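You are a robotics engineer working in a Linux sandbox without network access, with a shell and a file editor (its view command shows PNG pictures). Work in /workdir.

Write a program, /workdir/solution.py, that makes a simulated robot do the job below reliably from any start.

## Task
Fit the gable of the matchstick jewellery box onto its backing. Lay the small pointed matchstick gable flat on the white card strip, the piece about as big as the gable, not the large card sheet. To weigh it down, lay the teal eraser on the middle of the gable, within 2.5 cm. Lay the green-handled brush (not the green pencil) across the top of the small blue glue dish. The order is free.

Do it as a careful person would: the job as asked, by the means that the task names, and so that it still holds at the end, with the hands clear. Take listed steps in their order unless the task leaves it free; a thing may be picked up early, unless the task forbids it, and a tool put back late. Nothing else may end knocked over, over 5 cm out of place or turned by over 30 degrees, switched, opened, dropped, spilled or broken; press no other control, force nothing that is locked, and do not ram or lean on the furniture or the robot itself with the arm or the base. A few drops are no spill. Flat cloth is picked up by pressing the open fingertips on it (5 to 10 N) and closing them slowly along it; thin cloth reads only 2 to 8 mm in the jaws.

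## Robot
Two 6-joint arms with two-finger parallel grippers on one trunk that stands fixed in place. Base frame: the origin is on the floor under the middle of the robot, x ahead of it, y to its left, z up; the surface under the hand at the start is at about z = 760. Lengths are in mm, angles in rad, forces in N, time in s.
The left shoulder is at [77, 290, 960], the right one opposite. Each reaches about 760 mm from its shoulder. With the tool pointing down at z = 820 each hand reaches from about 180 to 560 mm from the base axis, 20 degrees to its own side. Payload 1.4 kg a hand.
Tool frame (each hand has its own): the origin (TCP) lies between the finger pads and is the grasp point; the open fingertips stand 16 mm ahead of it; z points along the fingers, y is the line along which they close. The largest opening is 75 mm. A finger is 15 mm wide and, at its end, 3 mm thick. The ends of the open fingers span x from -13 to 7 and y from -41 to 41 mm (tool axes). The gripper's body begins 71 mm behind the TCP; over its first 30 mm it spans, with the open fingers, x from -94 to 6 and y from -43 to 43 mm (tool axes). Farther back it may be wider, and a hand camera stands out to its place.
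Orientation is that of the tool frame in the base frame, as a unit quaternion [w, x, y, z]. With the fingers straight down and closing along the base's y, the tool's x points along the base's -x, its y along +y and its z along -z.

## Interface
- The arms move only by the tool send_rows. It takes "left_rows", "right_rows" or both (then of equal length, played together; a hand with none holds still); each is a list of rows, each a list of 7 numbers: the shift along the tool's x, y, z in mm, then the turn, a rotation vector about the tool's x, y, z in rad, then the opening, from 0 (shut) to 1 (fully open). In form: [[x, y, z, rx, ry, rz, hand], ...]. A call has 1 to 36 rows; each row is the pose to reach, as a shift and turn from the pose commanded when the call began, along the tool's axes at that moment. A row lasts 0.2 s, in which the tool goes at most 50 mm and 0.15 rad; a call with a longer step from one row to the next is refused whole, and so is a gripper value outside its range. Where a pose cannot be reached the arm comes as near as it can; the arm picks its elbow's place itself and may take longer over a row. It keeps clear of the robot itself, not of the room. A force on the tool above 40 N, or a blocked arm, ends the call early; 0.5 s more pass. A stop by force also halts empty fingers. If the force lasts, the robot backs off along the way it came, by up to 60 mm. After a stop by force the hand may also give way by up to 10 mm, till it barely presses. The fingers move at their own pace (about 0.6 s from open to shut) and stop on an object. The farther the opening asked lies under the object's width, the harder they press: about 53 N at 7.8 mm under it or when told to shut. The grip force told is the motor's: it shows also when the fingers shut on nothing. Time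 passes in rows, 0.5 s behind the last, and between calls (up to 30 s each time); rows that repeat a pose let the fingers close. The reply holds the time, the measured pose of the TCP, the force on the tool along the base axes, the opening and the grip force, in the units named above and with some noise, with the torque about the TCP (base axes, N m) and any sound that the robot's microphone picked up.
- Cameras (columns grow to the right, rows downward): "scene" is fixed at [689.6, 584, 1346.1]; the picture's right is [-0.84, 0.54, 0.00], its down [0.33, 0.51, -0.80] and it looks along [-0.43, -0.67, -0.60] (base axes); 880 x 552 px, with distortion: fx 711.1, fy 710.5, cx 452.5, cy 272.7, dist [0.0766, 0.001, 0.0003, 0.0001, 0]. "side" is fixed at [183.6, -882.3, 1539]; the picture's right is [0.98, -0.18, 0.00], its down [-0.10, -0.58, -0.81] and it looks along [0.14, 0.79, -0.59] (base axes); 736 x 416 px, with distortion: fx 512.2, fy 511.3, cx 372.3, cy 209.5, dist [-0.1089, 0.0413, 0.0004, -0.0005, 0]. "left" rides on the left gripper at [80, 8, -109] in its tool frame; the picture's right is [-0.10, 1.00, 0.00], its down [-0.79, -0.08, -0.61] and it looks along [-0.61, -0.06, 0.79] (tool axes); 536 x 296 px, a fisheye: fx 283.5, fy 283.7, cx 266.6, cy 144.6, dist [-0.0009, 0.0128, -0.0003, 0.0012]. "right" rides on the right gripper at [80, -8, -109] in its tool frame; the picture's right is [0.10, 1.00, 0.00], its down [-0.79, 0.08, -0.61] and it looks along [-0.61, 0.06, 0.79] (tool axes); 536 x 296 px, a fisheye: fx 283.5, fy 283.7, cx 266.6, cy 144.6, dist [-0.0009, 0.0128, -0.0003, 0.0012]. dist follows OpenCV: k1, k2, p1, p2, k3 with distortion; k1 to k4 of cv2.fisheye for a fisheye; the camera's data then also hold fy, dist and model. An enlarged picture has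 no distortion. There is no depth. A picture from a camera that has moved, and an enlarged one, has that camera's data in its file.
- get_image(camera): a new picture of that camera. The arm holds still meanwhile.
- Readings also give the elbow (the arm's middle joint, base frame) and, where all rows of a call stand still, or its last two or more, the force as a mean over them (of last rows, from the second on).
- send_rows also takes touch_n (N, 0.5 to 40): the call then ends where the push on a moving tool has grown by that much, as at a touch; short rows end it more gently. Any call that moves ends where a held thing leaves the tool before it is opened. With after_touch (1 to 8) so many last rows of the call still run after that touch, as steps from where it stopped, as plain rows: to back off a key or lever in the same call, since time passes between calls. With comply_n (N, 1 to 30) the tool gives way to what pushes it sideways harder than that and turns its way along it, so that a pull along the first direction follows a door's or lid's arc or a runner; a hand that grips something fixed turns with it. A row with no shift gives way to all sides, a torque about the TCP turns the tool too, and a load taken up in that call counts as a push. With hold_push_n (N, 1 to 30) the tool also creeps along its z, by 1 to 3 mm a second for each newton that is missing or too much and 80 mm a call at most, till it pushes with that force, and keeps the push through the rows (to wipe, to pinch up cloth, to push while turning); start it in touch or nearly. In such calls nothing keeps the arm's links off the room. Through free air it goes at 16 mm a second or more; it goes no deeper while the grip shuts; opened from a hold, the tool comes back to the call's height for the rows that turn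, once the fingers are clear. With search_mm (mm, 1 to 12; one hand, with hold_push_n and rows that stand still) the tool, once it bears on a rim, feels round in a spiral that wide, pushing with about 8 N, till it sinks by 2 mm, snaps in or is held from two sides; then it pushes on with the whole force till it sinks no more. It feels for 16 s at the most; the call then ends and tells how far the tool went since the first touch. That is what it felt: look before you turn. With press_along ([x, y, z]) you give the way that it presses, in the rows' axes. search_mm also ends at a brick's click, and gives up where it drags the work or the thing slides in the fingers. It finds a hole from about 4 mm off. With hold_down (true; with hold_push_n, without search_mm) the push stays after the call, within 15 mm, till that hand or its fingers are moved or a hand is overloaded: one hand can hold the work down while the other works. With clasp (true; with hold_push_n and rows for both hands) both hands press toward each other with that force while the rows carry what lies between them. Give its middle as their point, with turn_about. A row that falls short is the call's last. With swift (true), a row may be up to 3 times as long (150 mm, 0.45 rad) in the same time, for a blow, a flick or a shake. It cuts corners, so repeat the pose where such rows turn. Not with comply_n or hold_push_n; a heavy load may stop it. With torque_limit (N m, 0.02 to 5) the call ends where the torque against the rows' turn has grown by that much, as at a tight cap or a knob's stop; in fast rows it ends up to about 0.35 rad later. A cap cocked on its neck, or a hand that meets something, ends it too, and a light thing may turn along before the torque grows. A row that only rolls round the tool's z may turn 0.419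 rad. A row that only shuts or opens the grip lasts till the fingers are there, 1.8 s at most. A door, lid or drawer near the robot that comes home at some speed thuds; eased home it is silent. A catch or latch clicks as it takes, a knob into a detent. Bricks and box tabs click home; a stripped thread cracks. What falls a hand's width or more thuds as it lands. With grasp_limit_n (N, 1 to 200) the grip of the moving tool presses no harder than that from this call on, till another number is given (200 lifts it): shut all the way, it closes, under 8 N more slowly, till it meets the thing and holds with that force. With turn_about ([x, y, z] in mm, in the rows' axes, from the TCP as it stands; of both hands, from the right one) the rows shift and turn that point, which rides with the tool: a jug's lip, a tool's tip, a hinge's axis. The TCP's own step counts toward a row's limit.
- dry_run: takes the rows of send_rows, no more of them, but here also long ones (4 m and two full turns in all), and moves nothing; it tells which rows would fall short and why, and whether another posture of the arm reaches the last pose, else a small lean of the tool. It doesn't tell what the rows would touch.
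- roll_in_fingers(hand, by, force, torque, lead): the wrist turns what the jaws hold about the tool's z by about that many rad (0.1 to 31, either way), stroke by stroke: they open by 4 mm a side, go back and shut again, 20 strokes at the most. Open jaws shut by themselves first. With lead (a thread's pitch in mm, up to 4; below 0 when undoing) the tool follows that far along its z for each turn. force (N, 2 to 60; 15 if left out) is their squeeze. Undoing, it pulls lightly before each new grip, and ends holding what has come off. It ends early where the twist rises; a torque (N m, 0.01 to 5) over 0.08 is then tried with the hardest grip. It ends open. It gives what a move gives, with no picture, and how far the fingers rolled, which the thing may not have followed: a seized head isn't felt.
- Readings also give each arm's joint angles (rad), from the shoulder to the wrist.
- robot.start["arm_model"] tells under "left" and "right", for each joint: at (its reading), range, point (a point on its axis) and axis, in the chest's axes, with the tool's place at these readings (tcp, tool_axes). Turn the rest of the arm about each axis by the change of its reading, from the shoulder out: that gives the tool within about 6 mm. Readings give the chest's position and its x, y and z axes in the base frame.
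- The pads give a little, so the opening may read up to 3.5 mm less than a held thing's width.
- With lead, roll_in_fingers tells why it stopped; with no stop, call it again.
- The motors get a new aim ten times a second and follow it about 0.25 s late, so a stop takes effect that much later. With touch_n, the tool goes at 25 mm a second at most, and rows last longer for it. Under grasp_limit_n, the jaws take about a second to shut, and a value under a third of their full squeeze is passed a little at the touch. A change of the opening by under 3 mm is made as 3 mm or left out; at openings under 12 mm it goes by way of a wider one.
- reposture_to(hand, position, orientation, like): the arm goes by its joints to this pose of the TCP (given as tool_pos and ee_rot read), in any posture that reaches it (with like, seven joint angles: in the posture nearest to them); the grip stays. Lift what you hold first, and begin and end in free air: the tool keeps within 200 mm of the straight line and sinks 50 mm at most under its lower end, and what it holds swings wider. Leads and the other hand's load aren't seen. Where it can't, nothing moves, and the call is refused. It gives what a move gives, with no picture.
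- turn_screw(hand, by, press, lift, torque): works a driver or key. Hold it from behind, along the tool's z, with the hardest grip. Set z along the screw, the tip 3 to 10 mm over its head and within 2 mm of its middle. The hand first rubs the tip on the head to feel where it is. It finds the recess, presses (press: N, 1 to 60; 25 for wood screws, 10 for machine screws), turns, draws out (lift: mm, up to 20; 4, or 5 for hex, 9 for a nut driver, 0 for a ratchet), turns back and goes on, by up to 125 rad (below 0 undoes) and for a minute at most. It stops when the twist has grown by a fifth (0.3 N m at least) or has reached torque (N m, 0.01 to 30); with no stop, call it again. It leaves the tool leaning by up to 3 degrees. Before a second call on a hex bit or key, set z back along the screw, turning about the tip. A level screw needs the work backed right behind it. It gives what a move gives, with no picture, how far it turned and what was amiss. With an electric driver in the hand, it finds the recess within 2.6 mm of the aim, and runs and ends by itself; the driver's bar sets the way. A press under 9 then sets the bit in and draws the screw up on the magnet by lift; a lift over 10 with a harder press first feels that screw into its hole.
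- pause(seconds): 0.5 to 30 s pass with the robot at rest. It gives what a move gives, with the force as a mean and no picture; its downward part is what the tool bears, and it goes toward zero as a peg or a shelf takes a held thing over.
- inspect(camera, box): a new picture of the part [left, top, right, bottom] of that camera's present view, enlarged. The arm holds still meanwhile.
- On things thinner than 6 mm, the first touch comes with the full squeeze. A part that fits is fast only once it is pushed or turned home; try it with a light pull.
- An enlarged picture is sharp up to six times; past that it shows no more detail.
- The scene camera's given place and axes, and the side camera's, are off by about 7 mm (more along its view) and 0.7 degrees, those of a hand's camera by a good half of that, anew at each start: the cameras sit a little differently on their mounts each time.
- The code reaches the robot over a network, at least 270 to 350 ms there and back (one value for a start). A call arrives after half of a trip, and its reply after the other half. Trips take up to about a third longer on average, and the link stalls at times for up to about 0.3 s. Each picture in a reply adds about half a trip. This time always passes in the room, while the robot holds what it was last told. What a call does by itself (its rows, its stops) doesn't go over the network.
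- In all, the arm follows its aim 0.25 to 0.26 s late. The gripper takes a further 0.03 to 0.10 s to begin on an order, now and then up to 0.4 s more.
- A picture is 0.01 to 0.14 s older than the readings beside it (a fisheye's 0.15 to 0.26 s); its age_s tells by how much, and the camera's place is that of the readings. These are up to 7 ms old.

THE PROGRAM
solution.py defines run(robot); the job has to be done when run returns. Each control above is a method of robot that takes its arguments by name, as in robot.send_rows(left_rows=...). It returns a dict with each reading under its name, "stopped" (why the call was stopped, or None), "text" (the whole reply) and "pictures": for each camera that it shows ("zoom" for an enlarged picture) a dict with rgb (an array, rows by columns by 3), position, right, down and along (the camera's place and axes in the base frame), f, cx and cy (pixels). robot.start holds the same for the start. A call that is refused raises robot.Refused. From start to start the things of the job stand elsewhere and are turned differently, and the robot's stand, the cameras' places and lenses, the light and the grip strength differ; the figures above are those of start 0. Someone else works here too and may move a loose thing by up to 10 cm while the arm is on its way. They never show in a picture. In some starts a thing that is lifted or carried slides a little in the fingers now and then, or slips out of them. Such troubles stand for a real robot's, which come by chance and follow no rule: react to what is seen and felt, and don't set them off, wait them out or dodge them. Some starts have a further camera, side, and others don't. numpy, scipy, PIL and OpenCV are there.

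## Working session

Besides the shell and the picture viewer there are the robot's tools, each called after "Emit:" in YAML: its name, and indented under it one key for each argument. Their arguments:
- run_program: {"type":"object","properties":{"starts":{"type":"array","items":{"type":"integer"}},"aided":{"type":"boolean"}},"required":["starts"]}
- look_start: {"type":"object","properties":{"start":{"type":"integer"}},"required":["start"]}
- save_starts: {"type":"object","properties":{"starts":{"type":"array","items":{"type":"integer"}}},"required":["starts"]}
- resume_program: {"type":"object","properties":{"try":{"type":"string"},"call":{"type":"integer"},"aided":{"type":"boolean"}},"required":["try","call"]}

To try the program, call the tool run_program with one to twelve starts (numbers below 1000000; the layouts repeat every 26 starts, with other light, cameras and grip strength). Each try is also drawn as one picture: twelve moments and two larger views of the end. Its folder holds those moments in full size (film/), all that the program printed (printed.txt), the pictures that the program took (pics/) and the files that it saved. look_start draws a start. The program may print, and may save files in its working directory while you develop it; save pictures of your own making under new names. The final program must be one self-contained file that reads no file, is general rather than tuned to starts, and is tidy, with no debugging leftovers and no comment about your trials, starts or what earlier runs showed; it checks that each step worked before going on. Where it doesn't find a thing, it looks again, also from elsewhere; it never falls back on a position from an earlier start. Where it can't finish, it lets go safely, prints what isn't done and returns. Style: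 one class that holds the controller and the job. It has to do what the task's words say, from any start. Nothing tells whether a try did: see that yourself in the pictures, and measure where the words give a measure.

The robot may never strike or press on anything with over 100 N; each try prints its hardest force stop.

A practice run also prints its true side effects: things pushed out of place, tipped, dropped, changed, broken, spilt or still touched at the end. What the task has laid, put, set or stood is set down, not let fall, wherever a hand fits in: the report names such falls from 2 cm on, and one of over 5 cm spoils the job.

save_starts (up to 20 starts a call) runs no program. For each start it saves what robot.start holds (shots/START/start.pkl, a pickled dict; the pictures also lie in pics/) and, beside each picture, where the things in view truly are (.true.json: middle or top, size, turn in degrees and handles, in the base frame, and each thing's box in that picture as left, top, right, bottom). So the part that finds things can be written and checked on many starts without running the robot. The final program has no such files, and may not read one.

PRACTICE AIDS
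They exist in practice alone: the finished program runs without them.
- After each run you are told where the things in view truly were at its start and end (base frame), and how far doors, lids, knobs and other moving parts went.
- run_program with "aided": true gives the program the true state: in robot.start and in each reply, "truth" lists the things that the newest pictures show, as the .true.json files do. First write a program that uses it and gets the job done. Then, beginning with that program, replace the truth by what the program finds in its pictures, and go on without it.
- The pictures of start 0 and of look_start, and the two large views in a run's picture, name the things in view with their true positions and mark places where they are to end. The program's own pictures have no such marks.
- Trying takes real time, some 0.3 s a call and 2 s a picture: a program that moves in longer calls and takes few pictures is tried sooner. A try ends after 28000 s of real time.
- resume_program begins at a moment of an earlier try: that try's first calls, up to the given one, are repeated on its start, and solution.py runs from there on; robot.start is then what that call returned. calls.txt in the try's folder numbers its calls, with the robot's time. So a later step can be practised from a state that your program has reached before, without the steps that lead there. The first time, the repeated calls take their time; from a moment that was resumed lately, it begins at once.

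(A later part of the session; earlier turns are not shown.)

Emit:
run_program:
  starts: [139,140,141,142,143,144,145]

```text
start 139: the program ran to its end; ended at 251 s after 169 calls; force stops 0; side effects: none; picture: runs/046_start139/film.png
truly, at the start (base frame, mm): matchstick gable middle [280.0, -32.0, 762.0], turned 94.0 degrees; card strip middle [400.0, 100.0, 760.0], its own corners [[364.0, 114.0, 760.0], [368.0, 78.0, 760.0], [436.0, 86.0, 760.0], [432.0, 122.0, 760.0]], 100% lying open; eraser middle [484.0, 5.0, 766.0], turned -90.0 degrees; glue brush middle [451.0, -115.0, 764.0], turned 10.0 degrees; glue dish middle [536.0, -236.0, 773.0], turned -134.0 degrees; long matchstick panel middle [588.0, 62.0, 763.0], turned -90.0 degrees; match middle [516.0, 301.0, 761.0], turned -66.0 degrees; match middle [530.0, 290.0, 761.0], turned -71.0 degrees; match middle [526.0, 306.0, 764.0], turned 33.0 degrees; match middle [556.0, 274.0, 761.0], turned -43.0 degrees; match middle [536.0, 319.0, 761.0], turned 113.0 degrees; match middle [521.0, 336.0, 761.0], turned -92.0 degrees; match middle [536.0, 323.0, 764.0], turned 7.0 degrees; match middle [574.0, 290.0, 761.0], turned 106.0 degrees; match middle [587.0, 274.0, 761.0], turned -114.0 degrees; varnish brush middle [602.0, -344.0, 766.0], turned -4.0 degrees
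truly, at the end (base frame, mm): matchstick gable middle [406.0, 101.0, 762.0], turned 86.0 degrees; card strip middle [400.0, 100.0, 760.0], its own corners [[364.0, 114.0, 760.0], [369.0, 78.0, 760.0], [436.0, 86.0, 760.0], [432.0, 123.0, 760.0]], 100% lying open; eraser middle [404.0, 98.0, 769.0], turned 11.0 degrees; glue brush middle [537.0, -242.0, 790.0], turned 87.0 degrees; glue dish middle [536.0, -236.0, 773.0], turned -134.0 degrees; match middle [516.0, 301.0, 761.0], turned -66.0 degrees; match middle [516.0, 376.0, 761.0], turned -88.0 degrees; match middle [521.0, 336.0, 761.0], turned -92.0 degrees; match middle [526.0, 306.0, 764.0], turned 33.0 degrees; match middle [533.0, 351.0, 761.0], turned -79.0 degrees; match middle [530.0, 290.0, 761.0], turned -71.0 degrees; match middle [536.0, 323.0, 764.0], turned 7.0 degrees; match middle [536.0, 319.0, 761.0], turned 113.0 degrees; match middle [536.0, 365.0, 764.0], turned 65.0 degrees; match middle [535.0, 374.0, 764.0], turned 65.0 degrees; match middle [544.0, 377.0, 761.0], turned 94.0 degrees
truly, parts that move: tweezer leg turns from 0 (shut) to 4 (open) degrees: -0 at the start, -0 to -0 on the way, -0 at the end
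Done: the brush on the dish.
Done: the gable on the card.
Done: the eraser on the gable.

start 140: the program ran to its end; ended at 289 s after 197 calls; force stops 0; side effects: none; picture: runs/046_start140/film.png
truly, at the start (base frame, mm): matchstick gable middle [339.0, -132.0, 762.0], turned -134.0 degrees; card strip middle [400.0, 100.0, 760.0], its own corners [[364.0, 114.0, 760.0], [368.0, 78.0, 760.0], [436.0, 86.0, 760.0], [432.0, 122.0, 760.0]], 100% lying open; eraser middle [364.0, 171.0, 766.0], turned -90.0 degrees; glue brush middle [425.0, -180.0, 764.0], turned 104.0 degrees; glue dish middle [587.0, -107.0, 773.0], turned -18.0 degrees; varnish brush middle [602.0, -344.0, 766.0], turned -4.0 degrees; paint brush middle [596.0, -393.0, 765.0], turned 7.0 degrees; long matchstick panel middle [588.0, 62.0, 763.0], turned -90.0 degrees; match middle [516.0, 301.0, 761.0], turned -66.0 degrees; match middle [530.0, 290.0, 761.0], turned -71.0 degrees; match middle [556.0, 274.0, 761.0], turned -43.0 degrees; match middle [526.0, 306.0, 764.0], turned 33.0 degrees; match middle [536.0, 319.0, 761.0], turned 113.0 degrees; match middle [536.0, 323.0, 764.0], turned 7.0 degrees; match middle [521.0, 336.0, 761.0], turned -92.0 degrees; match middle [587.0, 274.0, 761.0], turned -114.0 degrees
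truly, at the end (base frame, mm): matchstick gable middle [395.0, 103.0, 762.0], turned -96.0 degrees; card strip middle [402.0, 97.0, 760.0], its own corners [[365.0, 110.0, 760.0], [371.0, 73.0, 760.0], [438.0, 84.0, 760.0], [432.0, 121.0, 760.0]], 100% lying open; eraser middle [402.0, 108.0, 769.0], turned 7.0 degrees; glue brush middle [585.0, -109.0, 790.0], turned 14.0 degrees; glue dish middle [587.0, -107.0, 773.0], turned -18.0 degrees; match middle [516.0, 376.0, 761.0], turned -88.0 degrees; match middle [516.0, 301.0, 761.0], turned -66.0 degrees; match middle [521.0, 336.0, 761.0], turned -92.0 degrees; match middle [526.0, 306.0, 764.0], turned 33.0 degrees; match middle [533.0, 351.0, 761.0], turned -79.0 degrees; match middle [535.0, 374.0, 764.0], turned 65.0 degrees; match middle [536.0, 365.0, 764.0], turned 65.0 degrees; match middle [536.0, 323.0, 764.0], turned 7.0 degrees; match middle [530.0, 290.0, 761.0], turned -71.0 degrees; match middle [536.0, 319.0, 761.0], turned 113.0 degrees; match middle [544.0, 377.0, 761.0], turned 94.0 degrees
brush: the brush is no longer under the hand
Done: the brush on the dish.
Done: the gable on the card.
Done: the eraser on the gable.

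start 141: the program ran to its end; ended at 262 s after 173 calls; force stops 0; side effects: none; picture: runs/046_start141/film.png
truly, at the start (base frame, mm): matchstick gable middle [277.0, -36.0, 762.0], turned -28.0 degrees; card strip middle [400.0, 100.0, 760.0], its own corners [[364.0, 114.0, 760.0], [368.0, 78.0, 760.0], [436.0, 86.0, 760.0], [432.0, 122.0, 760.0]], 100% lying open; eraser middle [455.0, 109.0, 766.0], turned -90.0 degrees; glue brush middle [323.0, -160.0, 764.0], turned 145.0 degrees; glue dish middle [519.0, -123.0, 773.0], turned 123.0 degrees; match middle [516.0, 301.0, 761.0], turned -66.0 degrees; match middle [530.0, 290.0, 761.0], turned -71.0 degrees; match middle [526.0, 306.0, 764.0], turned 33.0 degrees; match middle [556.0, 274.0, 761.0], turned -43.0 degrees; long matchstick panel middle [588.0, 62.0, 763.0], turned -90.0 degrees; match middle [536.0, 319.0, 761.0], turned 113.0 degrees; match middle [536.0, 323.0, 764.0], turned 7.0 degrees; match middle [521.0, 336.0, 761.0], turned -92.0 degrees; match middle [574.0, 290.0, 761.0], turned 106.0 degrees; match middle [587.0, 274.0, 761.0], turned -114.0 degrees; match middle [578.0, 297.0, 764.0], turned 84.0 degrees
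truly, at the end (base frame, mm): matchstick gable middle [402.0, 98.0, 762.0], turned 86.0 degrees; card strip middle [405.0, 92.0, 760.0], its own corners [[371.0, 110.0, 760.0], [372.0, 72.0, 760.0], [440.0, 75.0, 760.0], [439.0, 112.0, 760.0]], 100% lying open; eraser middle [408.0, 96.0, 769.0], turned 8.0 degrees; glue brush middle [519.0, -128.0, 790.0], turned 102.0 degrees; glue dish middle [519.0, -123.0, 773.0], turned 123.0 degrees; match middle [516.0, 376.0, 761.0], turned -88.0 degrees; match middle [516.0, 301.0, 761.0], turned -66.0 degrees; match middle [521.0, 336.0, 761.0], turned -92.0 degrees; match middle [526.0, 306.0, 764.0], turned 33.0 degrees; match middle [533.0, 351.0, 761.0], turned -79.0 degrees; match middle [535.0, 374.0, 764.0], turned 65.0 degrees; match middle [536.0, 365.0, 764.0], turned 65.0 degrees; match middle [536.0, 323.0, 764.0], turned 7.0 degrees; match middle [530.0, 290.0, 761.0], turned -71.0 degrees; match middle [536.0, 319.0, 761.0], turned 113.0 degrees; match middle [544.0, 377.0, 761.0], turned 94.0 degrees
truly, parts that move: tweezer leg turns from 0 (shut) to 4 (open) degrees: -0 at the start, -0 to -0 on the way, -0 at the end
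gable: the gable is no longer under the hand
Done: the brush on the dish.
Done: the gable on the card.
Done: the eraser on the gable.

start 142: the program ran to its end; ended at 243 s after 163 calls; force stops 0; side effects: none; picture: runs/046_start142/film.png
truly, at the start (base frame, mm): matchstick gable middle [447.0, -52.0, 762.0], turned 70.0 degrees; card strip middle [400.0, 50.0, 760.0], its own corners [[364.0, 64.0, 760.0], [368.0, 27.0, 760.0], [436.0, 35.0, 760.0], [432.0, 72.0, 760.0]], 100% lying open; eraser middle [361.0, 116.0, 766.0], turned -90.0 degrees; glue brush middle [332.0, -205.0, 764.0], turned 129.0 degrees; glue dish middle [595.0, -216.0, 773.0], turned 170.0 degrees; varnish brush middle [602.0, -394.0, 766.0], turned -4.0 degrees; match middle [516.0, 251.0, 761.0], turned -66.0 degrees; match middle [530.0, 240.0, 761.0], turned -71.0 degrees; long matchstick panel middle [588.0, 12.0, 763.0], turned -90.0 degrees; match middle [526.0, 256.0, 764.0], turned 33.0 degrees; paint brush middle [596.0, -443.0, 765.0], turned 7.0 degrees; match middle [556.0, 224.0, 761.0], turned -43.0 degrees; match middle [536.0, 268.0, 761.0], turned 113.0 degrees; match middle [521.0, 286.0, 761.0], turned -92.0 degrees; match middle [536.0, 273.0, 764.0], turned 7.0 degrees; match middle [574.0, 240.0, 761.0], turned 106.0 degrees
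truly, at the end (base frame, mm): matchstick gable middle [408.0, 51.0, 762.0], turned 85.0 degrees; card strip middle [404.0, 51.0, 760.0], its own corners [[368.0, 65.0, 760.0], [372.0, 28.0, 760.0], [439.0, 36.0, 760.0], [435.0, 73.0, 760.0]], 100% lying open; eraser middle [404.0, 47.0, 769.0], turned 9.0 degrees; glue brush middle [607.0, -221.0, 790.0], turned 175.0 degrees; glue dish middle [594.0, -217.0, 773.0], turned 169.0 degrees; match middle [516.0, 326.0, 761.0], turned -88.0 degrees; match middle [521.0, 286.0, 761.0], turned -92.0 degrees; match middle [535.0, 324.0, 764.0], turned 64.0 degrees; match middle [516.0, 251.0, 761.0], turned -66.0 degrees; match middle [536.0, 315.0, 764.0], turned 65.0 degrees; match middle [533.0, 301.0, 761.0], turned -79.0 degrees; match middle [526.0, 256.0, 764.0], turned 33.0 degrees; match middle [544.0, 327.0, 761.0], turned 94.0 degrees; match middle [536.0, 273.0, 764.0], turned 7.0 degrees; matchbox middle [545.0, 395.0, 767.0], turned 8.0 degrees; match middle [536.0, 268.0, 761.0], turned 113.0 degrees
Done: the brush on the dish.
Done: the gable on the card.
Done: the eraser on the gable.

start 143: the program ran to its end; ended at 243 s after 168 calls; force stops 0; side effects: none; picture: runs/046_start143/film.png
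truly, at the start (base frame, mm): matchstick gable middle [264.0, 71.0, 762.0], turned -19.0 degrees; card strip middle [350.0, 150.0, 760.0], its own corners [[314.0, 164.0, 760.0], [319.0, 127.0, 760.0], [386.0, 135.0, 760.0], [382.0, 172.0, 760.0]], 100% lying open; eraser middle [401.0, 286.0, 766.0], turned -90.0 degrees; glue brush middle [339.0, -145.0, 764.0], turned 57.0 degrees; glue dish middle [456.0, -58.0, 773.0], turned 35.0 degrees; long matchstick panel middle [538.0, 112.0, 763.0], turned -90.0 degrees; match middle [466.0, 351.0, 761.0], turned -66.0 degrees; match middle [480.0, 340.0, 761.0], turned -71.0 degrees; match middle [476.0, 356.0, 764.0], turned 33.0 degrees; match middle [506.0, 324.0, 761.0], turned -43.0 degrees; match middle [486.0, 368.0, 761.0], turned 113.0 degrees; match middle [486.0, 373.0, 764.0], turned 7.0 degrees; match middle [471.0, 386.0, 761.0], turned -92.0 degrees; match middle [524.0, 340.0, 761.0], turned 106.0 degrees; match middle [537.0, 324.0, 761.0], turned -114.0 degrees; varnish brush middle [552.0, -294.0, 766.0], turned -4.0 degrees
truly, at the end (base frame, mm): matchstick gable middle [353.0, 150.0, 762.0], turned 84.0 degrees; card strip middle [350.0, 150.0, 760.0], its own corners [[314.0, 164.0, 760.0], [318.0, 127.0, 760.0], [386.0, 135.0, 760.0], [382.0, 172.0, 760.0]], 100% lying open; eraser middle [350.0, 148.0, 769.0], turned -174.0 degrees; glue brush middle [456.0, -57.0, 790.0], turned 123.0 degrees; glue dish middle [456.0, -58.0, 773.0], turned 35.0 degrees; match middle [466.0, 351.0, 761.0], turned -66.0 degrees; match middle [476.0, 356.0, 764.0], turned 33.0 degrees; match middle [471.0, 386.0, 761.0], turned -92.0 degrees; match middle [480.0, 340.0, 761.0], turned -71.0 degrees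; match middle [486.0, 373.0, 764.0], turned 7.0 degrees; match middle [486.0, 368.0, 761.0], turned 113.0 degrees; match middle [466.0, 426.0, 761.0], turned -88.0 degrees; match middle [483.0, 401.0, 761.0], turned -79.0 degrees; match middle [486.0, 415.0, 764.0], turned 65.0 degrees; match middle [485.0, 424.0, 764.0], turned 64.0 degrees; match middle [506.0, 324.0, 761.0], turned -43.0 degrees
Done: the brush on the dish.
Done: the gable on the card.
Done: the eraser on the gable.

start 144: the program ran to its end; ended at 252 s after 162 calls; force stops 0; side effects: none; picture: runs/046_start144/film.png
truly, at the start (base frame, mm): matchstick gable middle [276.0, 12.0, 762.0], turned -14.0 degrees; card strip middle [400.0, 150.0, 760.0], its own corners [[364.0, 164.0, 760.0], [369.0, 127.0, 760.0], [436.0, 135.0, 760.0], [432.0, 172.0, 760.0]], 100% lying open; eraser middle [348.0, 170.0, 766.0], turned -90.0 degrees; glue brush middle [405.0, -119.0, 764.0], turned -84.0 degrees; glue dish middle [538.0, -135.0, 774.0], turned 95.0 degrees; long matchstick panel middle [588.0, 112.0, 763.0], turned -90.0 degrees; match middle [516.0, 351.0, 761.0], turned -66.0 degrees; match middle [530.0, 340.0, 761.0], turned -71.0 degrees; match middle [556.0, 324.0, 761.0], turned -43.0 degrees; varnish brush middle [602.0, -294.0, 766.0], turned -4.0 degrees; match middle [536.0, 373.0, 764.0], turned 7.0 degrees; match middle [521.0, 386.0, 761.0], turned -92.0 degrees; match middle [587.0, 324.0, 761.0], turned -114.0 degrees; paint brush middle [596.0, -343.0, 765.0], turned 7.0 degrees; match middle [552.0, 387.0, 761.0], turned 91.0 degrees; tweezers middle [632.0, 313.0, 764.0], turned 93.0 degrees
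truly, at the end (base frame, mm): matchstick gable middle [401.0, 152.0, 762.0], turned 86.0 degrees; card strip middle [401.0, 151.0, 760.0], its own corners [[366.0, 166.0, 760.0], [370.0, 129.0, 760.0], [437.0, 136.0, 760.0], [433.0, 173.0, 760.0]], 100% lying open; eraser middle [401.0, 149.0, 769.0], turned -174.0 degrees; glue brush middle [540.0, -131.0, 791.0], turned -91.0 degrees; glue dish middle [538.0, -134.0, 774.0], turned 95.0 degrees; match middle [516.0, 351.0, 761.0], turned -66.0 degrees; match middle [526.0, 356.0, 764.0], turned 33.0 degrees; match middle [521.0, 386.0, 761.0], turned -92.0 degrees; match middle [530.0, 340.0, 761.0], turned -71.0 degrees; match middle [516.0, 426.0, 761.0], turned -88.0 degrees; match middle [536.0, 373.0, 764.0], turned 7.0 degrees; match middle [536.0, 368.0, 761.0], turned 113.0 degrees; match middle [533.0, 401.0, 761.0], turned -79.0 degrees; match middle [536.0, 415.0, 764.0], turned 65.0 degrees; match middle [535.0, 424.0, 764.0], turned 64.0 degrees; match middle [552.0, 387.0, 761.0], turned 91.0 degrees
truly, parts that move: blue matchbox tray slides from 0 (shut) to 40 (open) mm: 0 at the start, 0 to 0 on the way, 0 at the end; tweezer leg turns from 0 (shut) to 4 (open) degrees: -0 at the start, -0 to -0 on the way, -0 at the end
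brush: the brush is no longer under the hand
Done: the brush on the dish.
Done: the gable on the card.
Done: the eraser on the gable.

start 145: the program ran to its end; ended at 236 s after 157 calls; force stops 0; side effects: none; picture: runs/046_start145/film.png
truly, at the start (base frame, mm): matchstick gable middle [347.0, -39.0, 762.0], turned 34.0 degrees; card strip middle [400.0, 100.0, 760.0], its own corners [[364.0, 114.0, 760.0], [368.0, 77.0, 760.0], [436.0, 85.0, 760.0], [432.0, 122.0, 760.0]], 100% lying open; eraser middle [480.0, 249.0, 766.0], turned -90.0 degrees; glue brush middle [330.0, -100.0, 764.0], turned 5.0 degrees; glue dish middle [515.0, -112.0, 773.0], turned -179.0 degrees; match middle [516.0, 301.0, 761.0], turned -66.0 degrees; match middle [530.0, 290.0, 761.0], turned -71.0 degrees; match middle [526.0, 306.0, 764.0], turned 33.0 degrees; match middle [556.0, 274.0, 761.0], turned -43.0 degrees; long matchstick panel middle [588.0, 62.0, 763.0], turned -90.0 degrees; match middle [536.0, 318.0, 761.0], turned 113.0 degrees; match middle [536.0, 323.0, 764.0], turned 7.0 degrees; match middle [521.0, 336.0, 761.0], turned -92.0 degrees; match middle [574.0, 290.0, 761.0], turned 106.0 degrees; match middle [587.0, 274.0, 761.0], turned -114.0 degrees; match middle [578.0, 297.0, 764.0], turned 84.0 degrees
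truly, at the end (base frame, mm): matchstick gable middle [405.0, 100.0, 762.0], turned 84.0 degrees; card strip middle [400.0, 100.0, 760.0], its own corners [[364.0, 114.0, 760.0], [369.0, 77.0, 760.0], [436.0, 85.0, 760.0], [432.0, 122.0, 760.0]], 100% lying open; eraser middle [403.0, 97.0, 769.0], turned -175.0 degrees; glue brush middle [516.0, -108.0, 790.0], turned -90.0 degrees; glue dish middle [513.0, -113.0, 773.0], turned -179.0 degrees; match middle [516.0, 301.0, 761.0], turned -66.0 degrees; match middle [516.0, 376.0, 761.0], turned -88.0 degrees; match middle [521.0, 336.0, 761.0], turned -92.0 degrees; match middle [526.0, 306.0, 764.0], turned 33.0 degrees; match middle [533.0, 351.0, 761.0], turned -79.0 degrees; match middle [530.0, 290.0, 761.0], turned -71.0 degrees; match middle [536.0, 323.0, 764.0], turned 7.0 degrees; match middle [536.0, 318.0, 761.0], turned 113.0 degrees; match middle [536.0, 365.0, 764.0], turned 65.0 degrees; match middle [535.0, 374.0, 764.0], turned 64.0 degrees; match middle [544.0, 377.0, 761.0], turned 94.0 degrees
Done: the brush on the dish.
Done: the gable on the card.
Done: the eraser on the gable.
```

Emit:
run_program:
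  starts: [146,147,148,149,150,151,152]

```text
start 146: the program ran to its end; ended at 263 s after 178 calls; force stops 0; side effects: none; picture: runs/047_start146/film.png
truly, at the start (base frame, mm): matchstick gable middle [289.0, 61.0, 762.0], turned -127.0 degrees; card strip middle [400.0, 150.0, 760.0], its own corners [[364.0, 164.0, 760.0], [369.0, 127.0, 760.0], [436.0, 135.0, 760.0], [432.0, 172.0, 760.0]], 100% lying open; eraser middle [433.0, 310.0, 766.0], turned -90.0 degrees; glue brush middle [341.0, -64.0, 764.0], turned -158.0 degrees; glue dish middle [544.0, -90.0, 773.0], turned 169.0 degrees; match middle [516.0, 351.0, 761.0], turned -66.0 degrees; match middle [530.0, 340.0, 761.0], turned -71.0 degrees; match middle [526.0, 356.0, 764.0], turned 33.0 degrees; match middle [556.0, 324.0, 761.0], turned -43.0 degrees; match middle [521.0, 386.0, 761.0], turned -92.0 degrees; match middle [536.0, 368.0, 761.0], turned 113.0 degrees; match middle [536.0, 373.0, 764.0], turned 7.0 degrees; match middle [533.0, 401.0, 761.0], turned -79.0 degrees; match middle [516.0, 426.0, 761.0], turned -88.0 degrees; match middle [578.0, 347.0, 764.0], turned 84.0 degrees; match middle [587.0, 324.0, 761.0], turned -114.0 degrees
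truly, at the end (base frame, mm): matchstick gable middle [398.0, 150.0, 762.0], turned -96.0 degrees; card strip middle [400.0, 150.0, 760.0], its own corners [[364.0, 164.0, 760.0], [369.0, 127.0, 760.0], [436.0, 136.0, 760.0], [432.0, 173.0, 760.0]], 100% lying open; eraser middle [398.0, 152.0, 769.0], turned -174.0 degrees; glue brush middle [549.0, -91.0, 790.0], turned -165.0 degrees; glue dish middle [544.0, -90.0, 773.0], turned 169.0 degrees; match middle [516.0, 351.0, 761.0], turned -66.0 degrees; match middle [526.0, 356.0, 764.0], turned 33.0 degrees; match middle [521.0, 386.0, 761.0], turned -92.0 degrees; match middle [530.0, 340.0, 761.0], turned -71.0 degrees; match middle [516.0, 426.0, 761.0], turned -88.0 degrees; match middle [536.0, 368.0, 761.0], turned 113.0 degrees; match middle [536.0, 373.0, 764.0], turned 7.0 degrees; match middle [533.0, 401.0, 761.0], turned -79.0 degrees; match middle [536.0, 415.0, 764.0], turned 65.0 degrees; match middle [535.0, 424.0, 764.0], turned 64.0 degrees; match middle [552.0, 387.0, 761.0], turned 91.0 degrees
truly, parts that move: tweezer leg turns from 0 (shut) to 4 (open) degrees: -0 at the start, -0 to -0 on the way, -0 at the end
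gable: the gable is no longer under the hand
Done: the brush on the dish.
Done: the gable on the card.
Done: the eraser on the gable.

start 147: the program ran to its end; ended at 255 s after 173 calls; force stops 0; side effects: none; picture: runs/047_start147/film.png
truly, at the start (base frame, mm): matchstick gable middle [240.0, 68.0, 762.0], turned -30.0 degrees; card strip middle [350.0, 50.0, 760.0], its own corners [[314.0, 64.0, 760.0], [318.0, 27.0, 760.0], [386.0, 35.0, 760.0], [382.0, 72.0, 760.0]], 100% lying open; eraser middle [333.0, 166.0, 766.0], turned -90.0 degrees; glue brush middle [370.0, -246.0, 764.0], turned -7.0 degrees; glue dish middle [545.0, -237.0, 773.0], turned 9.0 degrees; varnish brush middle [552.0, -394.0, 766.0], turned -4.0 degrees; match middle [466.0, 251.0, 761.0], turned -66.0 degrees; long matchstick panel middle [538.0, 12.0, 763.0], turned -90.0 degrees; paint brush middle [546.0, -443.0, 765.0], turned 7.0 degrees; match middle [480.0, 240.0, 761.0], turned -71.0 degrees; match middle [476.0, 256.0, 764.0], turned 33.0 degrees; match middle [506.0, 224.0, 761.0], turned -43.0 degrees; match middle [471.0, 286.0, 761.0], turned -92.0 degrees; match middle [486.0, 273.0, 764.0], turned 7.0 degrees; match middle [524.0, 240.0, 761.0], turned 106.0 degrees; match middle [537.0, 224.0, 761.0], turned -114.0 degrees
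truly, at the end (base frame, mm): matchstick gable middle [345.0, 50.0, 762.0], turned -98.0 degrees; card strip middle [350.0, 50.0, 760.0], its own corners [[314.0, 65.0, 760.0], [319.0, 28.0, 760.0], [386.0, 36.0, 760.0], [382.0, 73.0, 760.0]], 100% lying open; eraser middle [344.0, 51.0, 769.0], turned 4.0 degrees; glue brush middle [543.0, -235.0, 790.0], turned 4.0 degrees; glue dish middle [545.0, -237.0, 773.0], turned 9.0 degrees; match middle [466.0, 326.0, 761.0], turned -88.0 degrees; match middle [471.0, 286.0, 761.0], turned -92.0 degrees; match middle [485.0, 324.0, 764.0], turned 64.0 degrees; match middle [486.0, 315.0, 764.0], turned 65.0 degrees; match middle [483.0, 301.0, 761.0], turned -79.0 degrees; match middle [466.0, 251.0, 761.0], turned -66.0 degrees; match middle [476.0, 256.0, 764.0], turned 33.0 degrees; match middle [494.0, 327.0, 761.0], turned 94.0 degrees; match middle [486.0, 273.0, 764.0], turned 7.0 degrees; match middle [486.0, 268.0, 761.0], turned 113.0 degrees; matchbox middle [495.0, 395.0, 767.0], turned 8.0 degrees
truly, parts that move: blue matchbox tray slides from 0 (shut) to 40 (open) mm: 0 at the start, 0 to 0 on the way, 0 at the end
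Done: the brush on the dish.
Done: the gable on the card.
Done: the eraser on the gable.

start 148: the program ran to its end; ended at 247 s after 166 calls; force stops 0; side effects: none; picture: runs/047_start148/film.png
truly, at the start (base frame, mm): matchstick gable middle [301.0, 118.0, 762.0], turned -80.0 degrees; card strip middle [400.0, 100.0, 760.0], its own corners [[364.0, 114.0, 760.0], [368.0, 78.0, 760.0], [436.0, 86.0, 760.0], [432.0, 122.0, 760.0]], 100% lying open; eraser middle [418.0, 265.0, 766.0], turned -90.0 degrees; glue brush middle [454.0, -54.0, 764.0], turned 86.0 degrees; glue dish middle [529.0, -181.0, 774.0], turned -111.0 degrees; match middle [516.0, 301.0, 761.0], turned -66.0 degrees; match middle [530.0, 290.0, 761.0], turned -71.0 degrees; match middle [526.0, 306.0, 764.0], turned 33.0 degrees; match middle [556.0, 274.0, 761.0], turned -43.0 degrees; match middle [521.0, 336.0, 761.0], turned -92.0 degrees; match middle [536.0, 319.0, 761.0], turned 113.0 degrees; match middle [536.0, 323.0, 764.0], turned 7.0 degrees; match middle [533.0, 351.0, 761.0], turned -79.0 degrees; match middle [574.0, 290.0, 761.0], turned 106.0 degrees; match middle [578.0, 297.0, 764.0], turned 84.0 degrees; match middle [587.0, 274.0, 761.0], turned -114.0 degrees
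truly, at the end (base frame, mm): matchstick gable middle [397.0, 100.0, 762.0], turned -94.0 degrees; card strip middle [400.0, 100.0, 760.0], its own corners [[364.0, 115.0, 760.0], [368.0, 78.0, 760.0], [436.0, 86.0, 760.0], [431.0, 123.0, 760.0]], 100% lying open; eraser middle [398.0, 101.0, 769.0], turned -170.0 degrees; glue brush middle [531.0, -185.0, 791.0], turned 103.0 degrees; glue dish middle [529.0, -181.0, 774.0], turned -110.0 degrees; match middle [516.0, 301.0, 761.0], turned -66.0 degrees; match middle [516.0, 376.0, 761.0], turned -88.0 degrees; match middle [521.0, 336.0, 761.0], turned -92.0 degrees; match middle [526.0, 306.0, 764.0], turned 33.0 degrees; match middle [533.0, 351.0, 761.0], turned -79.0 degrees; match middle [530.0, 290.0, 761.0], turned -71.0 degrees; match middle [536.0, 323.0, 764.0], turned 7.0 degrees; match middle [536.0, 319.0, 761.0], turned 113.0 degrees; match middle [536.0, 365.0, 764.0], turned 65.0 degrees; match middle [535.0, 374.0, 764.0], turned 65.0 degrees; match middle [544.0, 377.0, 761.0], turned 94.0 degrees
Done: the brush on the dish.
Done: the gable on the card.
Done: the eraser on the gable.

start 149: the program ran to its end; ended at 267 s after 178 calls; force stops 0; side effects: none; picture: runs/047_start149/film.png
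truly, at the start (base frame, mm): matchstick gable middle [289.0, 63.0, 762.0], turned -114.0 degrees; card strip middle [400.0, 100.0, 760.0], its own corners [[364.0, 114.0, 760.0], [368.0, 77.0, 760.0], [436.0, 85.0, 760.0], [432.0, 122.0, 760.0]], 100% lying open; eraser middle [433.0, 233.0, 766.0], turned -90.0 degrees; glue brush middle [315.0, -67.0, 764.0], turned 15.0 degrees; glue dish middle [496.0, -132.0, 773.0], turned -46.0 degrees; match middle [516.0, 301.0, 761.0], turned -66.0 degrees; match middle [530.0, 290.0, 761.0], turned -71.0 degrees; long matchstick panel middle [588.0, 62.0, 763.0], turned -90.0 degrees; match middle [526.0, 306.0, 764.0], turned 33.0 degrees; match middle [521.0, 336.0, 761.0], turned -92.0 degrees; match middle [536.0, 318.0, 761.0], turned 113.0 degrees; match middle [556.0, 274.0, 761.0], turned -43.0 degrees; match middle [536.0, 323.0, 764.0], turned 7.0 degrees; match middle [533.0, 351.0, 761.0], turned -79.0 degrees; match middle [516.0, 376.0, 761.0], turned -88.0 degrees; match middle [574.0, 290.0, 761.0], turned 106.0 degrees
truly, at the end (base frame, mm): matchstick gable middle [398.0, 97.0, 762.0], turned -95.0 degrees; card strip middle [400.0, 101.0, 760.0], its own corners [[364.0, 115.0, 760.0], [368.0, 78.0, 760.0], [436.0, 86.0, 760.0], [432.0, 123.0, 760.0]], 100% lying open; eraser middle [398.0, 99.0, 769.0], turned -175.0 degrees; glue brush middle [494.0, -130.0, 790.0], turned -42.0 degrees; glue dish middle [496.0, -132.0, 773.0], turned -46.0 degrees; match middle [516.0, 376.0, 761.0], turned -88.0 degrees; match middle [516.0, 301.0, 761.0], turned -66.0 degrees; match middle [521.0, 336.0, 761.0], turned -92.0 degrees; match middle [526.0, 306.0, 764.0], turned 33.0 degrees; match middle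 [533.0, 351.0, 761.0], turned -79.0 degrees; match middle [530.0, 290.0, 761.0], turned -71.0 degrees; match middle [536.0, 323.0, 764.0], turned 7.0 degrees; match middle [536.0, 365.0, 764.0], turned 65.0 degrees; match middle [536.0, 318.0, 761.0], turned 113.0 degrees; match middle [535.0, 374.0, 764.0], turned 64.0 degrees; match middle [544.0, 377.0, 761.0], turned 94.0 degrees
brush: the brush is no longer under the hand
Done: the brush on the dish.
Done: the gable on the card.
Done: the eraser on the gable.

start 150: the program ran to its end; ended at 230 s after 150 calls; force stops 0; side effects: none; picture: runs/047_start150/film.png
truly, at the start (base frame, mm): matchstick gable middle [304.0, 85.0, 762.0], turned -166.0 degrees; card strip middle [350.0, 150.0, 760.0], its own corners [[314.0, 164.0, 760.0], [319.0, 127.0, 760.0], [386.0, 135.0, 760.0], [382.0, 172.0, 760.0]], 100% lying open; eraser middle [365.0, 294.0, 766.0], turned -90.0 degrees; glue brush middle [307.0, -86.0, 764.0], turned 141.0 degrees; glue dish middle [486.0, -91.0, 773.0], turned 179.0 degrees; long matchstick panel middle [538.0, 112.0, 763.0], turned -90.0 degrees; match middle [466.0, 351.0, 761.0], turned -66.0 degrees; match middle [480.0, 340.0, 761.0], turned -71.0 degrees; match middle [476.0, 356.0, 764.0], turned 33.0 degrees; match middle [506.0, 324.0, 761.0], turned -43.0 degrees; match middle [486.0, 368.0, 761.0], turned 113.0 degrees; match middle [486.0, 373.0, 764.0], turned 7.0 degrees; match middle [471.0, 386.0, 761.0], turned -92.0 degrees; match middle [524.0, 340.0, 761.0], turned 106.0 degrees; match middle [537.0, 324.0, 761.0], turned -114.0 degrees; match middle [528.0, 347.0, 764.0], turned 84.0 degrees
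truly, at the end (base frame, mm): matchstick gable middle [347.0, 151.0, 762.0], turned -97.0 degrees; card strip middle [350.0, 150.0, 760.0], its own corners [[314.0, 164.0, 760.0], [319.0, 127.0, 760.0], [386.0, 136.0, 760.0], [381.0, 172.0, 760.0]], 100% lying open; eraser middle [348.0, 153.0, 769.0], turned -175.0 degrees; glue brush middle [486.0, -94.0, 790.0], turned 134.0 degrees; glue dish middle [486.0, -91.0, 773.0], turned 179.0 degrees; match middle [466.0, 351.0, 761.0], turned -66.0 degrees; match middle [476.0, 356.0, 764.0], turned 33.0 degrees; match middle [471.0, 386.0, 761.0], turned -92.0 degrees; match middle [480.0, 340.0, 761.0], turned -71.0 degrees; match middle [466.0, 426.0, 761.0], turned -88.0 degrees; match middle [486.0, 373.0, 764.0], turned 7.0 degrees; match middle [486.0, 368.0, 761.0], turned 113.0 degrees; match middle [483.0, 401.0, 761.0], turned -79.0 degrees; match middle [486.0, 415.0, 764.0], turned 65.0 degrees; match middle [485.0, 424.0, 764.0], turned 64.0 degrees; match middle [502.0, 387.0, 761.0], turned 91.0 degrees
Done: the brush on the dish.
Done: the gable on the card.
Done: the eraser on the gable.

start 151: the program ran to its end; ended at 321 s after 212 calls; force stops 0; side effects: none; picture: runs/047_start151/film.png
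truly, at the start (base frame, mm): matchstick gable middle [268.0, -24.0, 762.0], turned 167.0 degrees; card strip middle [350.0, 100.0, 760.0], its own corners [[314.0, 114.0, 760.0], [318.0, 77.0, 760.0], [386.0, 85.0, 760.0], [382.0, 122.0, 760.0]], 100% lying open; eraser middle [409.0, 141.0, 766.0], turned -90.0 degrees; glue brush middle [364.0, -251.0, 764.0], turned 89.0 degrees; glue dish middle [506.0, -135.0, 773.0], turned 102.0 degrees; varnish brush middle [552.0, -344.0, 766.0], turned -4.0 degrees; paint brush middle [546.0, -393.0, 765.0], turned 7.0 degrees; long matchstick panel middle [538.0, 62.0, 763.0], turned -90.0 degrees; match middle [466.0, 301.0, 761.0], turned -66.0 degrees; match middle [480.0, 290.0, 761.0], turned -71.0 degrees; match middle [506.0, 274.0, 761.0], turned -43.0 degrees; match middle [476.0, 306.0, 764.0], turned 33.0 degrees; match middle [486.0, 318.0, 761.0], turned 113.0 degrees; match middle [486.0, 323.0, 764.0], turned 7.0 degrees; match middle [537.0, 274.0, 761.0], turned -114.0 degrees; match middle [524.0, 290.0, 761.0], turned 106.0 degrees
truly, at the end (base frame, mm): matchstick gable middle [342.0, 100.0, 762.0], turned -95.0 degrees; card strip middle [347.0, 96.0, 760.0], its own corners [[311.0, 110.0, 760.0], [316.0, 73.0, 760.0], [383.0, 82.0, 760.0], [378.0, 119.0, 760.0]], 100% lying open; eraser middle [341.0, 103.0, 769.0], turned 8.0 degrees; glue brush middle [508.0, -139.0, 790.0], turned 108.0 degrees; glue dish middle [506.0, -135.0, 773.0], turned 102.0 degrees; match middle [466.0, 376.0, 761.0], turned -88.0 degrees; match middle [466.0, 301.0, 761.0], turned -66.0 degrees; match middle [471.0, 336.0, 761.0], turned -92.0 degrees; match middle [476.0, 306.0, 764.0], turned 33.0 degrees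; match middle [483.0, 351.0, 761.0], turned -79.0 degrees; match middle [486.0, 323.0, 764.0], turned 7.0 degrees; match middle [486.0, 365.0, 764.0], turned 65.0 degrees; match middle [485.0, 374.0, 764.0], turned 64.0 degrees; match middle [486.0, 318.0, 761.0], turned 113.0 degrees; match middle [480.0, 290.0, 761.0], turned -71.0 degrees; match middle [494.0, 377.0, 761.0], turned 94.0 degrees
truly, parts that move: tweezer leg turns from 0 (shut) to 4 (open) degrees: -0 at the start, -0 to -0 on the way, -0 at the end; blue matchbox tray slides from 0 (shut) to 40 (open) mm: 0 at the start, 0 to 0 on the way, 0 at the end
eraser: the eraser is not in the fingers
Done: the brush on the dish.
Done: the gable on the card.
Done: the eraser on the gable.

start 152: the program ran to its end; ended at 365 s after 247 calls; force stops 0; side effects: none; picture: runs/047_start152/film.png
truly, at the start (base frame, mm): matchstick gable middle [304.0, 1.0, 762.0], turned -51.0 degrees; card strip middle [400.0, 50.0, 760.0], its own corners [[364.0, 64.0, 760.0], [368.0, 27.0, 760.0], [436.0, 35.0, 760.0], [432.0, 72.0, 760.0]], 100% lying open; eraser middle [368.0, 137.0, 766.0], turned -90.0 degrees; glue brush middle [361.0, -193.0, 764.0], turned -3.0 degrees; glue dish middle [566.0, -165.0, 773.0], turned -118.0 degrees; match middle [516.0, 251.0, 761.0], turned -66.0 degrees; match middle [530.0, 240.0, 761.0], turned -71.0 degrees; long matchstick panel middle [588.0, 12.0, 763.0], turned -90.0 degrees; match middle [526.0, 256.0, 764.0], turned 33.0 degrees; match middle [556.0, 224.0, 761.0], turned -43.0 degrees; match middle [536.0, 268.0, 761.0], turned 113.0 degrees; match middle [521.0, 286.0, 761.0], turned -92.0 degrees; match middle [536.0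, 273.0, 764.0], turned 7.0 degrees; match middle [574.0, 240.0, 761.0], turned 106.0 degrees; match middle [587.0, 224.0, 761.0], turned -114.0 degrees; match middle [578.0, 247.0, 764.0], turned 84.0 degrees
truly, at the end (base frame, mm): matchstick gable middle [396.0, 49.0, 762.0], turned -94.0 degrees; card strip middle [400.0, 50.0, 760.0], its own corners [[364.0, 64.0, 760.0], [369.0, 27.0, 760.0], [436.0, 36.0, 760.0], [431.0, 72.0, 760.0]], 100% lying open; eraser middle [394.0, 54.0, 769.0], turned 7.0 degrees; glue brush middle [559.0, -175.0, 790.0], turned 45.0 degrees; glue dish middle [560.0, -170.0, 773.0], turned -121.0 degrees; match middle [516.0, 326.0, 761.0], turned -88.0 degrees; match middle [521.0, 286.0, 761.0], turned -92.0 degrees; match middle [535.0, 324.0, 764.0], turned 64.0 degrees; match middle [516.0, 251.0, 761.0], turned -66.0 degrees; match middle [536.0, 315.0, 764.0], turned 65.0 degrees; match middle [533.0, 301.0, 761.0], turned -79.0 degrees; match middle [526.0, 256.0, 764.0], turned 33.0 degrees; match middle [544.0, 327.0, 761.0], turned 94.0 degrees; match middle [536.0, 273.0, 764.0], turned 7.0 degrees; match middle [536.0, 268.0, 761.0], turned 113.0 degrees; matchbox middle [545.0, 395.0, 767.0], turned 8.0 degrees
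Done: the brush on the dish.
Done: the gable on the card.
Done: the eraser on the gable.
```

```bash
cd /workdir; md5sum solution.py runs/045_start127/solution.py runs/047_start152/solution.py; python -m py_compile solution.py && echo compiles; grep -n -E '^(class|import|from|def run)' solution.py; grep -n -i -E 'note\(|pickle|open\(|truth|debug|start [0-9]' solution.py; grep -n '#' solution.py | cut -c1-150; for k in 'not in the fingers' 'no longer under' 'NOT done'; do echo "$k: $(cat runs/04[567]_start*/printed.txt | grep -c "$k") in $(grep -l "$k" runs/04[567]_start*/printed.txt | wc -l) tries"; done
```

```text
f90b0a8d25e9daed6f649570bf04ab8c  solution.py
f90b0a8d25e9daed6f649570bf04ab8c  runs/045_start127/solution.py
f90b0a8d25e9daed6f649570bf04ab8c  runs/047_start152/solution.py
compiles
8:from itertools import product
10:import cv2
11:import numpy as np
12:from scipy import ndimage
13:from scipy.optimize import least_squares
14:from scipy.spatial.transform import Rotation
315:class Job:
1026:def run(robot):
16:# The room and the robot
18:HOVER = TABLE + 65  # an empty hand travels no lower
19:WORK_AREA = ([440, 0], [270, 400])  # middle and half sides
23:JOINTS = [0, 1, 3, 4, 5, 6]  # the readings that belong to moving joints
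24:DOWN = np.diag([-1.0, 1, -1])  # tool axes with the fingers straight down
25:TIP = np.array([0.5, 0, 16])  # middle between the fingertips' ends, in the tool frame
28:# The job
30:LIMIT = {'brush': 20, 'gable': 12, 'eraser': 16}  # greatest distance from the middle of what it goes on
32:LEANING_BRUSH = 18  # height of its middle with one end on the dish and one on the table
34:# Gripping. at: where the tool may grip (along, across, turn), the opening to come down with and a cost;
35:# shut: opening asked; release: how much wider it opens; widths: read while the thing is held;
36:# above: fingertips over what the thing lies on; lean: cost of a degree of pitch.
44:BRUSH_ENDS = [((along, 0, 0), 28, abs(along) / 2) for along in (44, 62, -40, -56)]  # to take it off the dish
45:INSIDE_RIM = 26  # fingers farther than this from the dish's middle could tip it
49:# Seeing: middle and half width of each hue, and the least scores that count as found.
66:# Each thing is a list of parts (colour layer, weight, convex body, bodies whose overlap is a hole),
67:# about its middle and over what it lies on. x points to the apex, the bristles, the bare rubber.
81:# Middles of the gable's match heads, from the middle of its base.
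118:    burnt = np.clip((rgb.max(2) - 235) / 15, 0, 1)  # in sunlight colours come out paler than they are
326:        self.tilt = {hand: np.zeros(3) for hand in HANDS}  # true lean beyond what is read, rad
327:        self.sag = dict.fromkeys(HANDS, 0.0)  # true height beyond what is read
328:        self.mount = {}  # shift and turn of each hand's camera from its given place
334:    # Arms
439:    # Cameras
567:    # Planning
704:    # Handling
907:        brief = name != 'brush'  # a lasting push on the gable would squeeze the card out from under it
935:        if self.places[GOES_ON[name]] is expected:  # not seen on the way
949:    # The job
970:                return under == 'card'  # out of sight because it is covered
not in the fingers: 8 in 5 tries
no longer under: 10 in 10 tries
NOT done: 0 in 0 tries
```

```bash
cd /workdir && md5sum solution.py dev/final_045.py && python3 -m py_compile solution.py && echo compiles && grep -nE '^(class|def) ' solution.py && grep -nE 'open\(|truth|pickle|imread|imwrite' solution.py; wc -l solution.py
```

```text
f90b0a8d25e9daed6f649570bf04ab8c  solution.py
f90b0a8d25e9daed6f649570bf04ab8c  dev/final_045.py
compiles
55:def prism(half, low, high):
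60:def ring(radius, z):
91:def spin(yaw):
96:def project(pic, points):
112:def layers_of(pic):
135:def slopes(image):
140:def silhouette(part, yaw, eye, plane, radius, step):
156:def match(pic, name, middle, span, yaws, step, support, unseen):
211:def locate(pic, name, middle, span, yaw=None, support=TABLE, unseen=0.5):
219:def head_pattern(blur):
233:def fit_gable(pic, place, support=TABLE):
254:def brush_shift(pic, place, support):
263:def fingertip(image, guess, scale):
277:def hide(pic, name, place, support):
286:def outline(name, place):
294:def attitude(angles):
300:def wrap(angle, period=360):
304:def shifted(place, offset):
309:def relative(place, other):
315:class Job:
1026:def run(robot):
1027 solution.py
```

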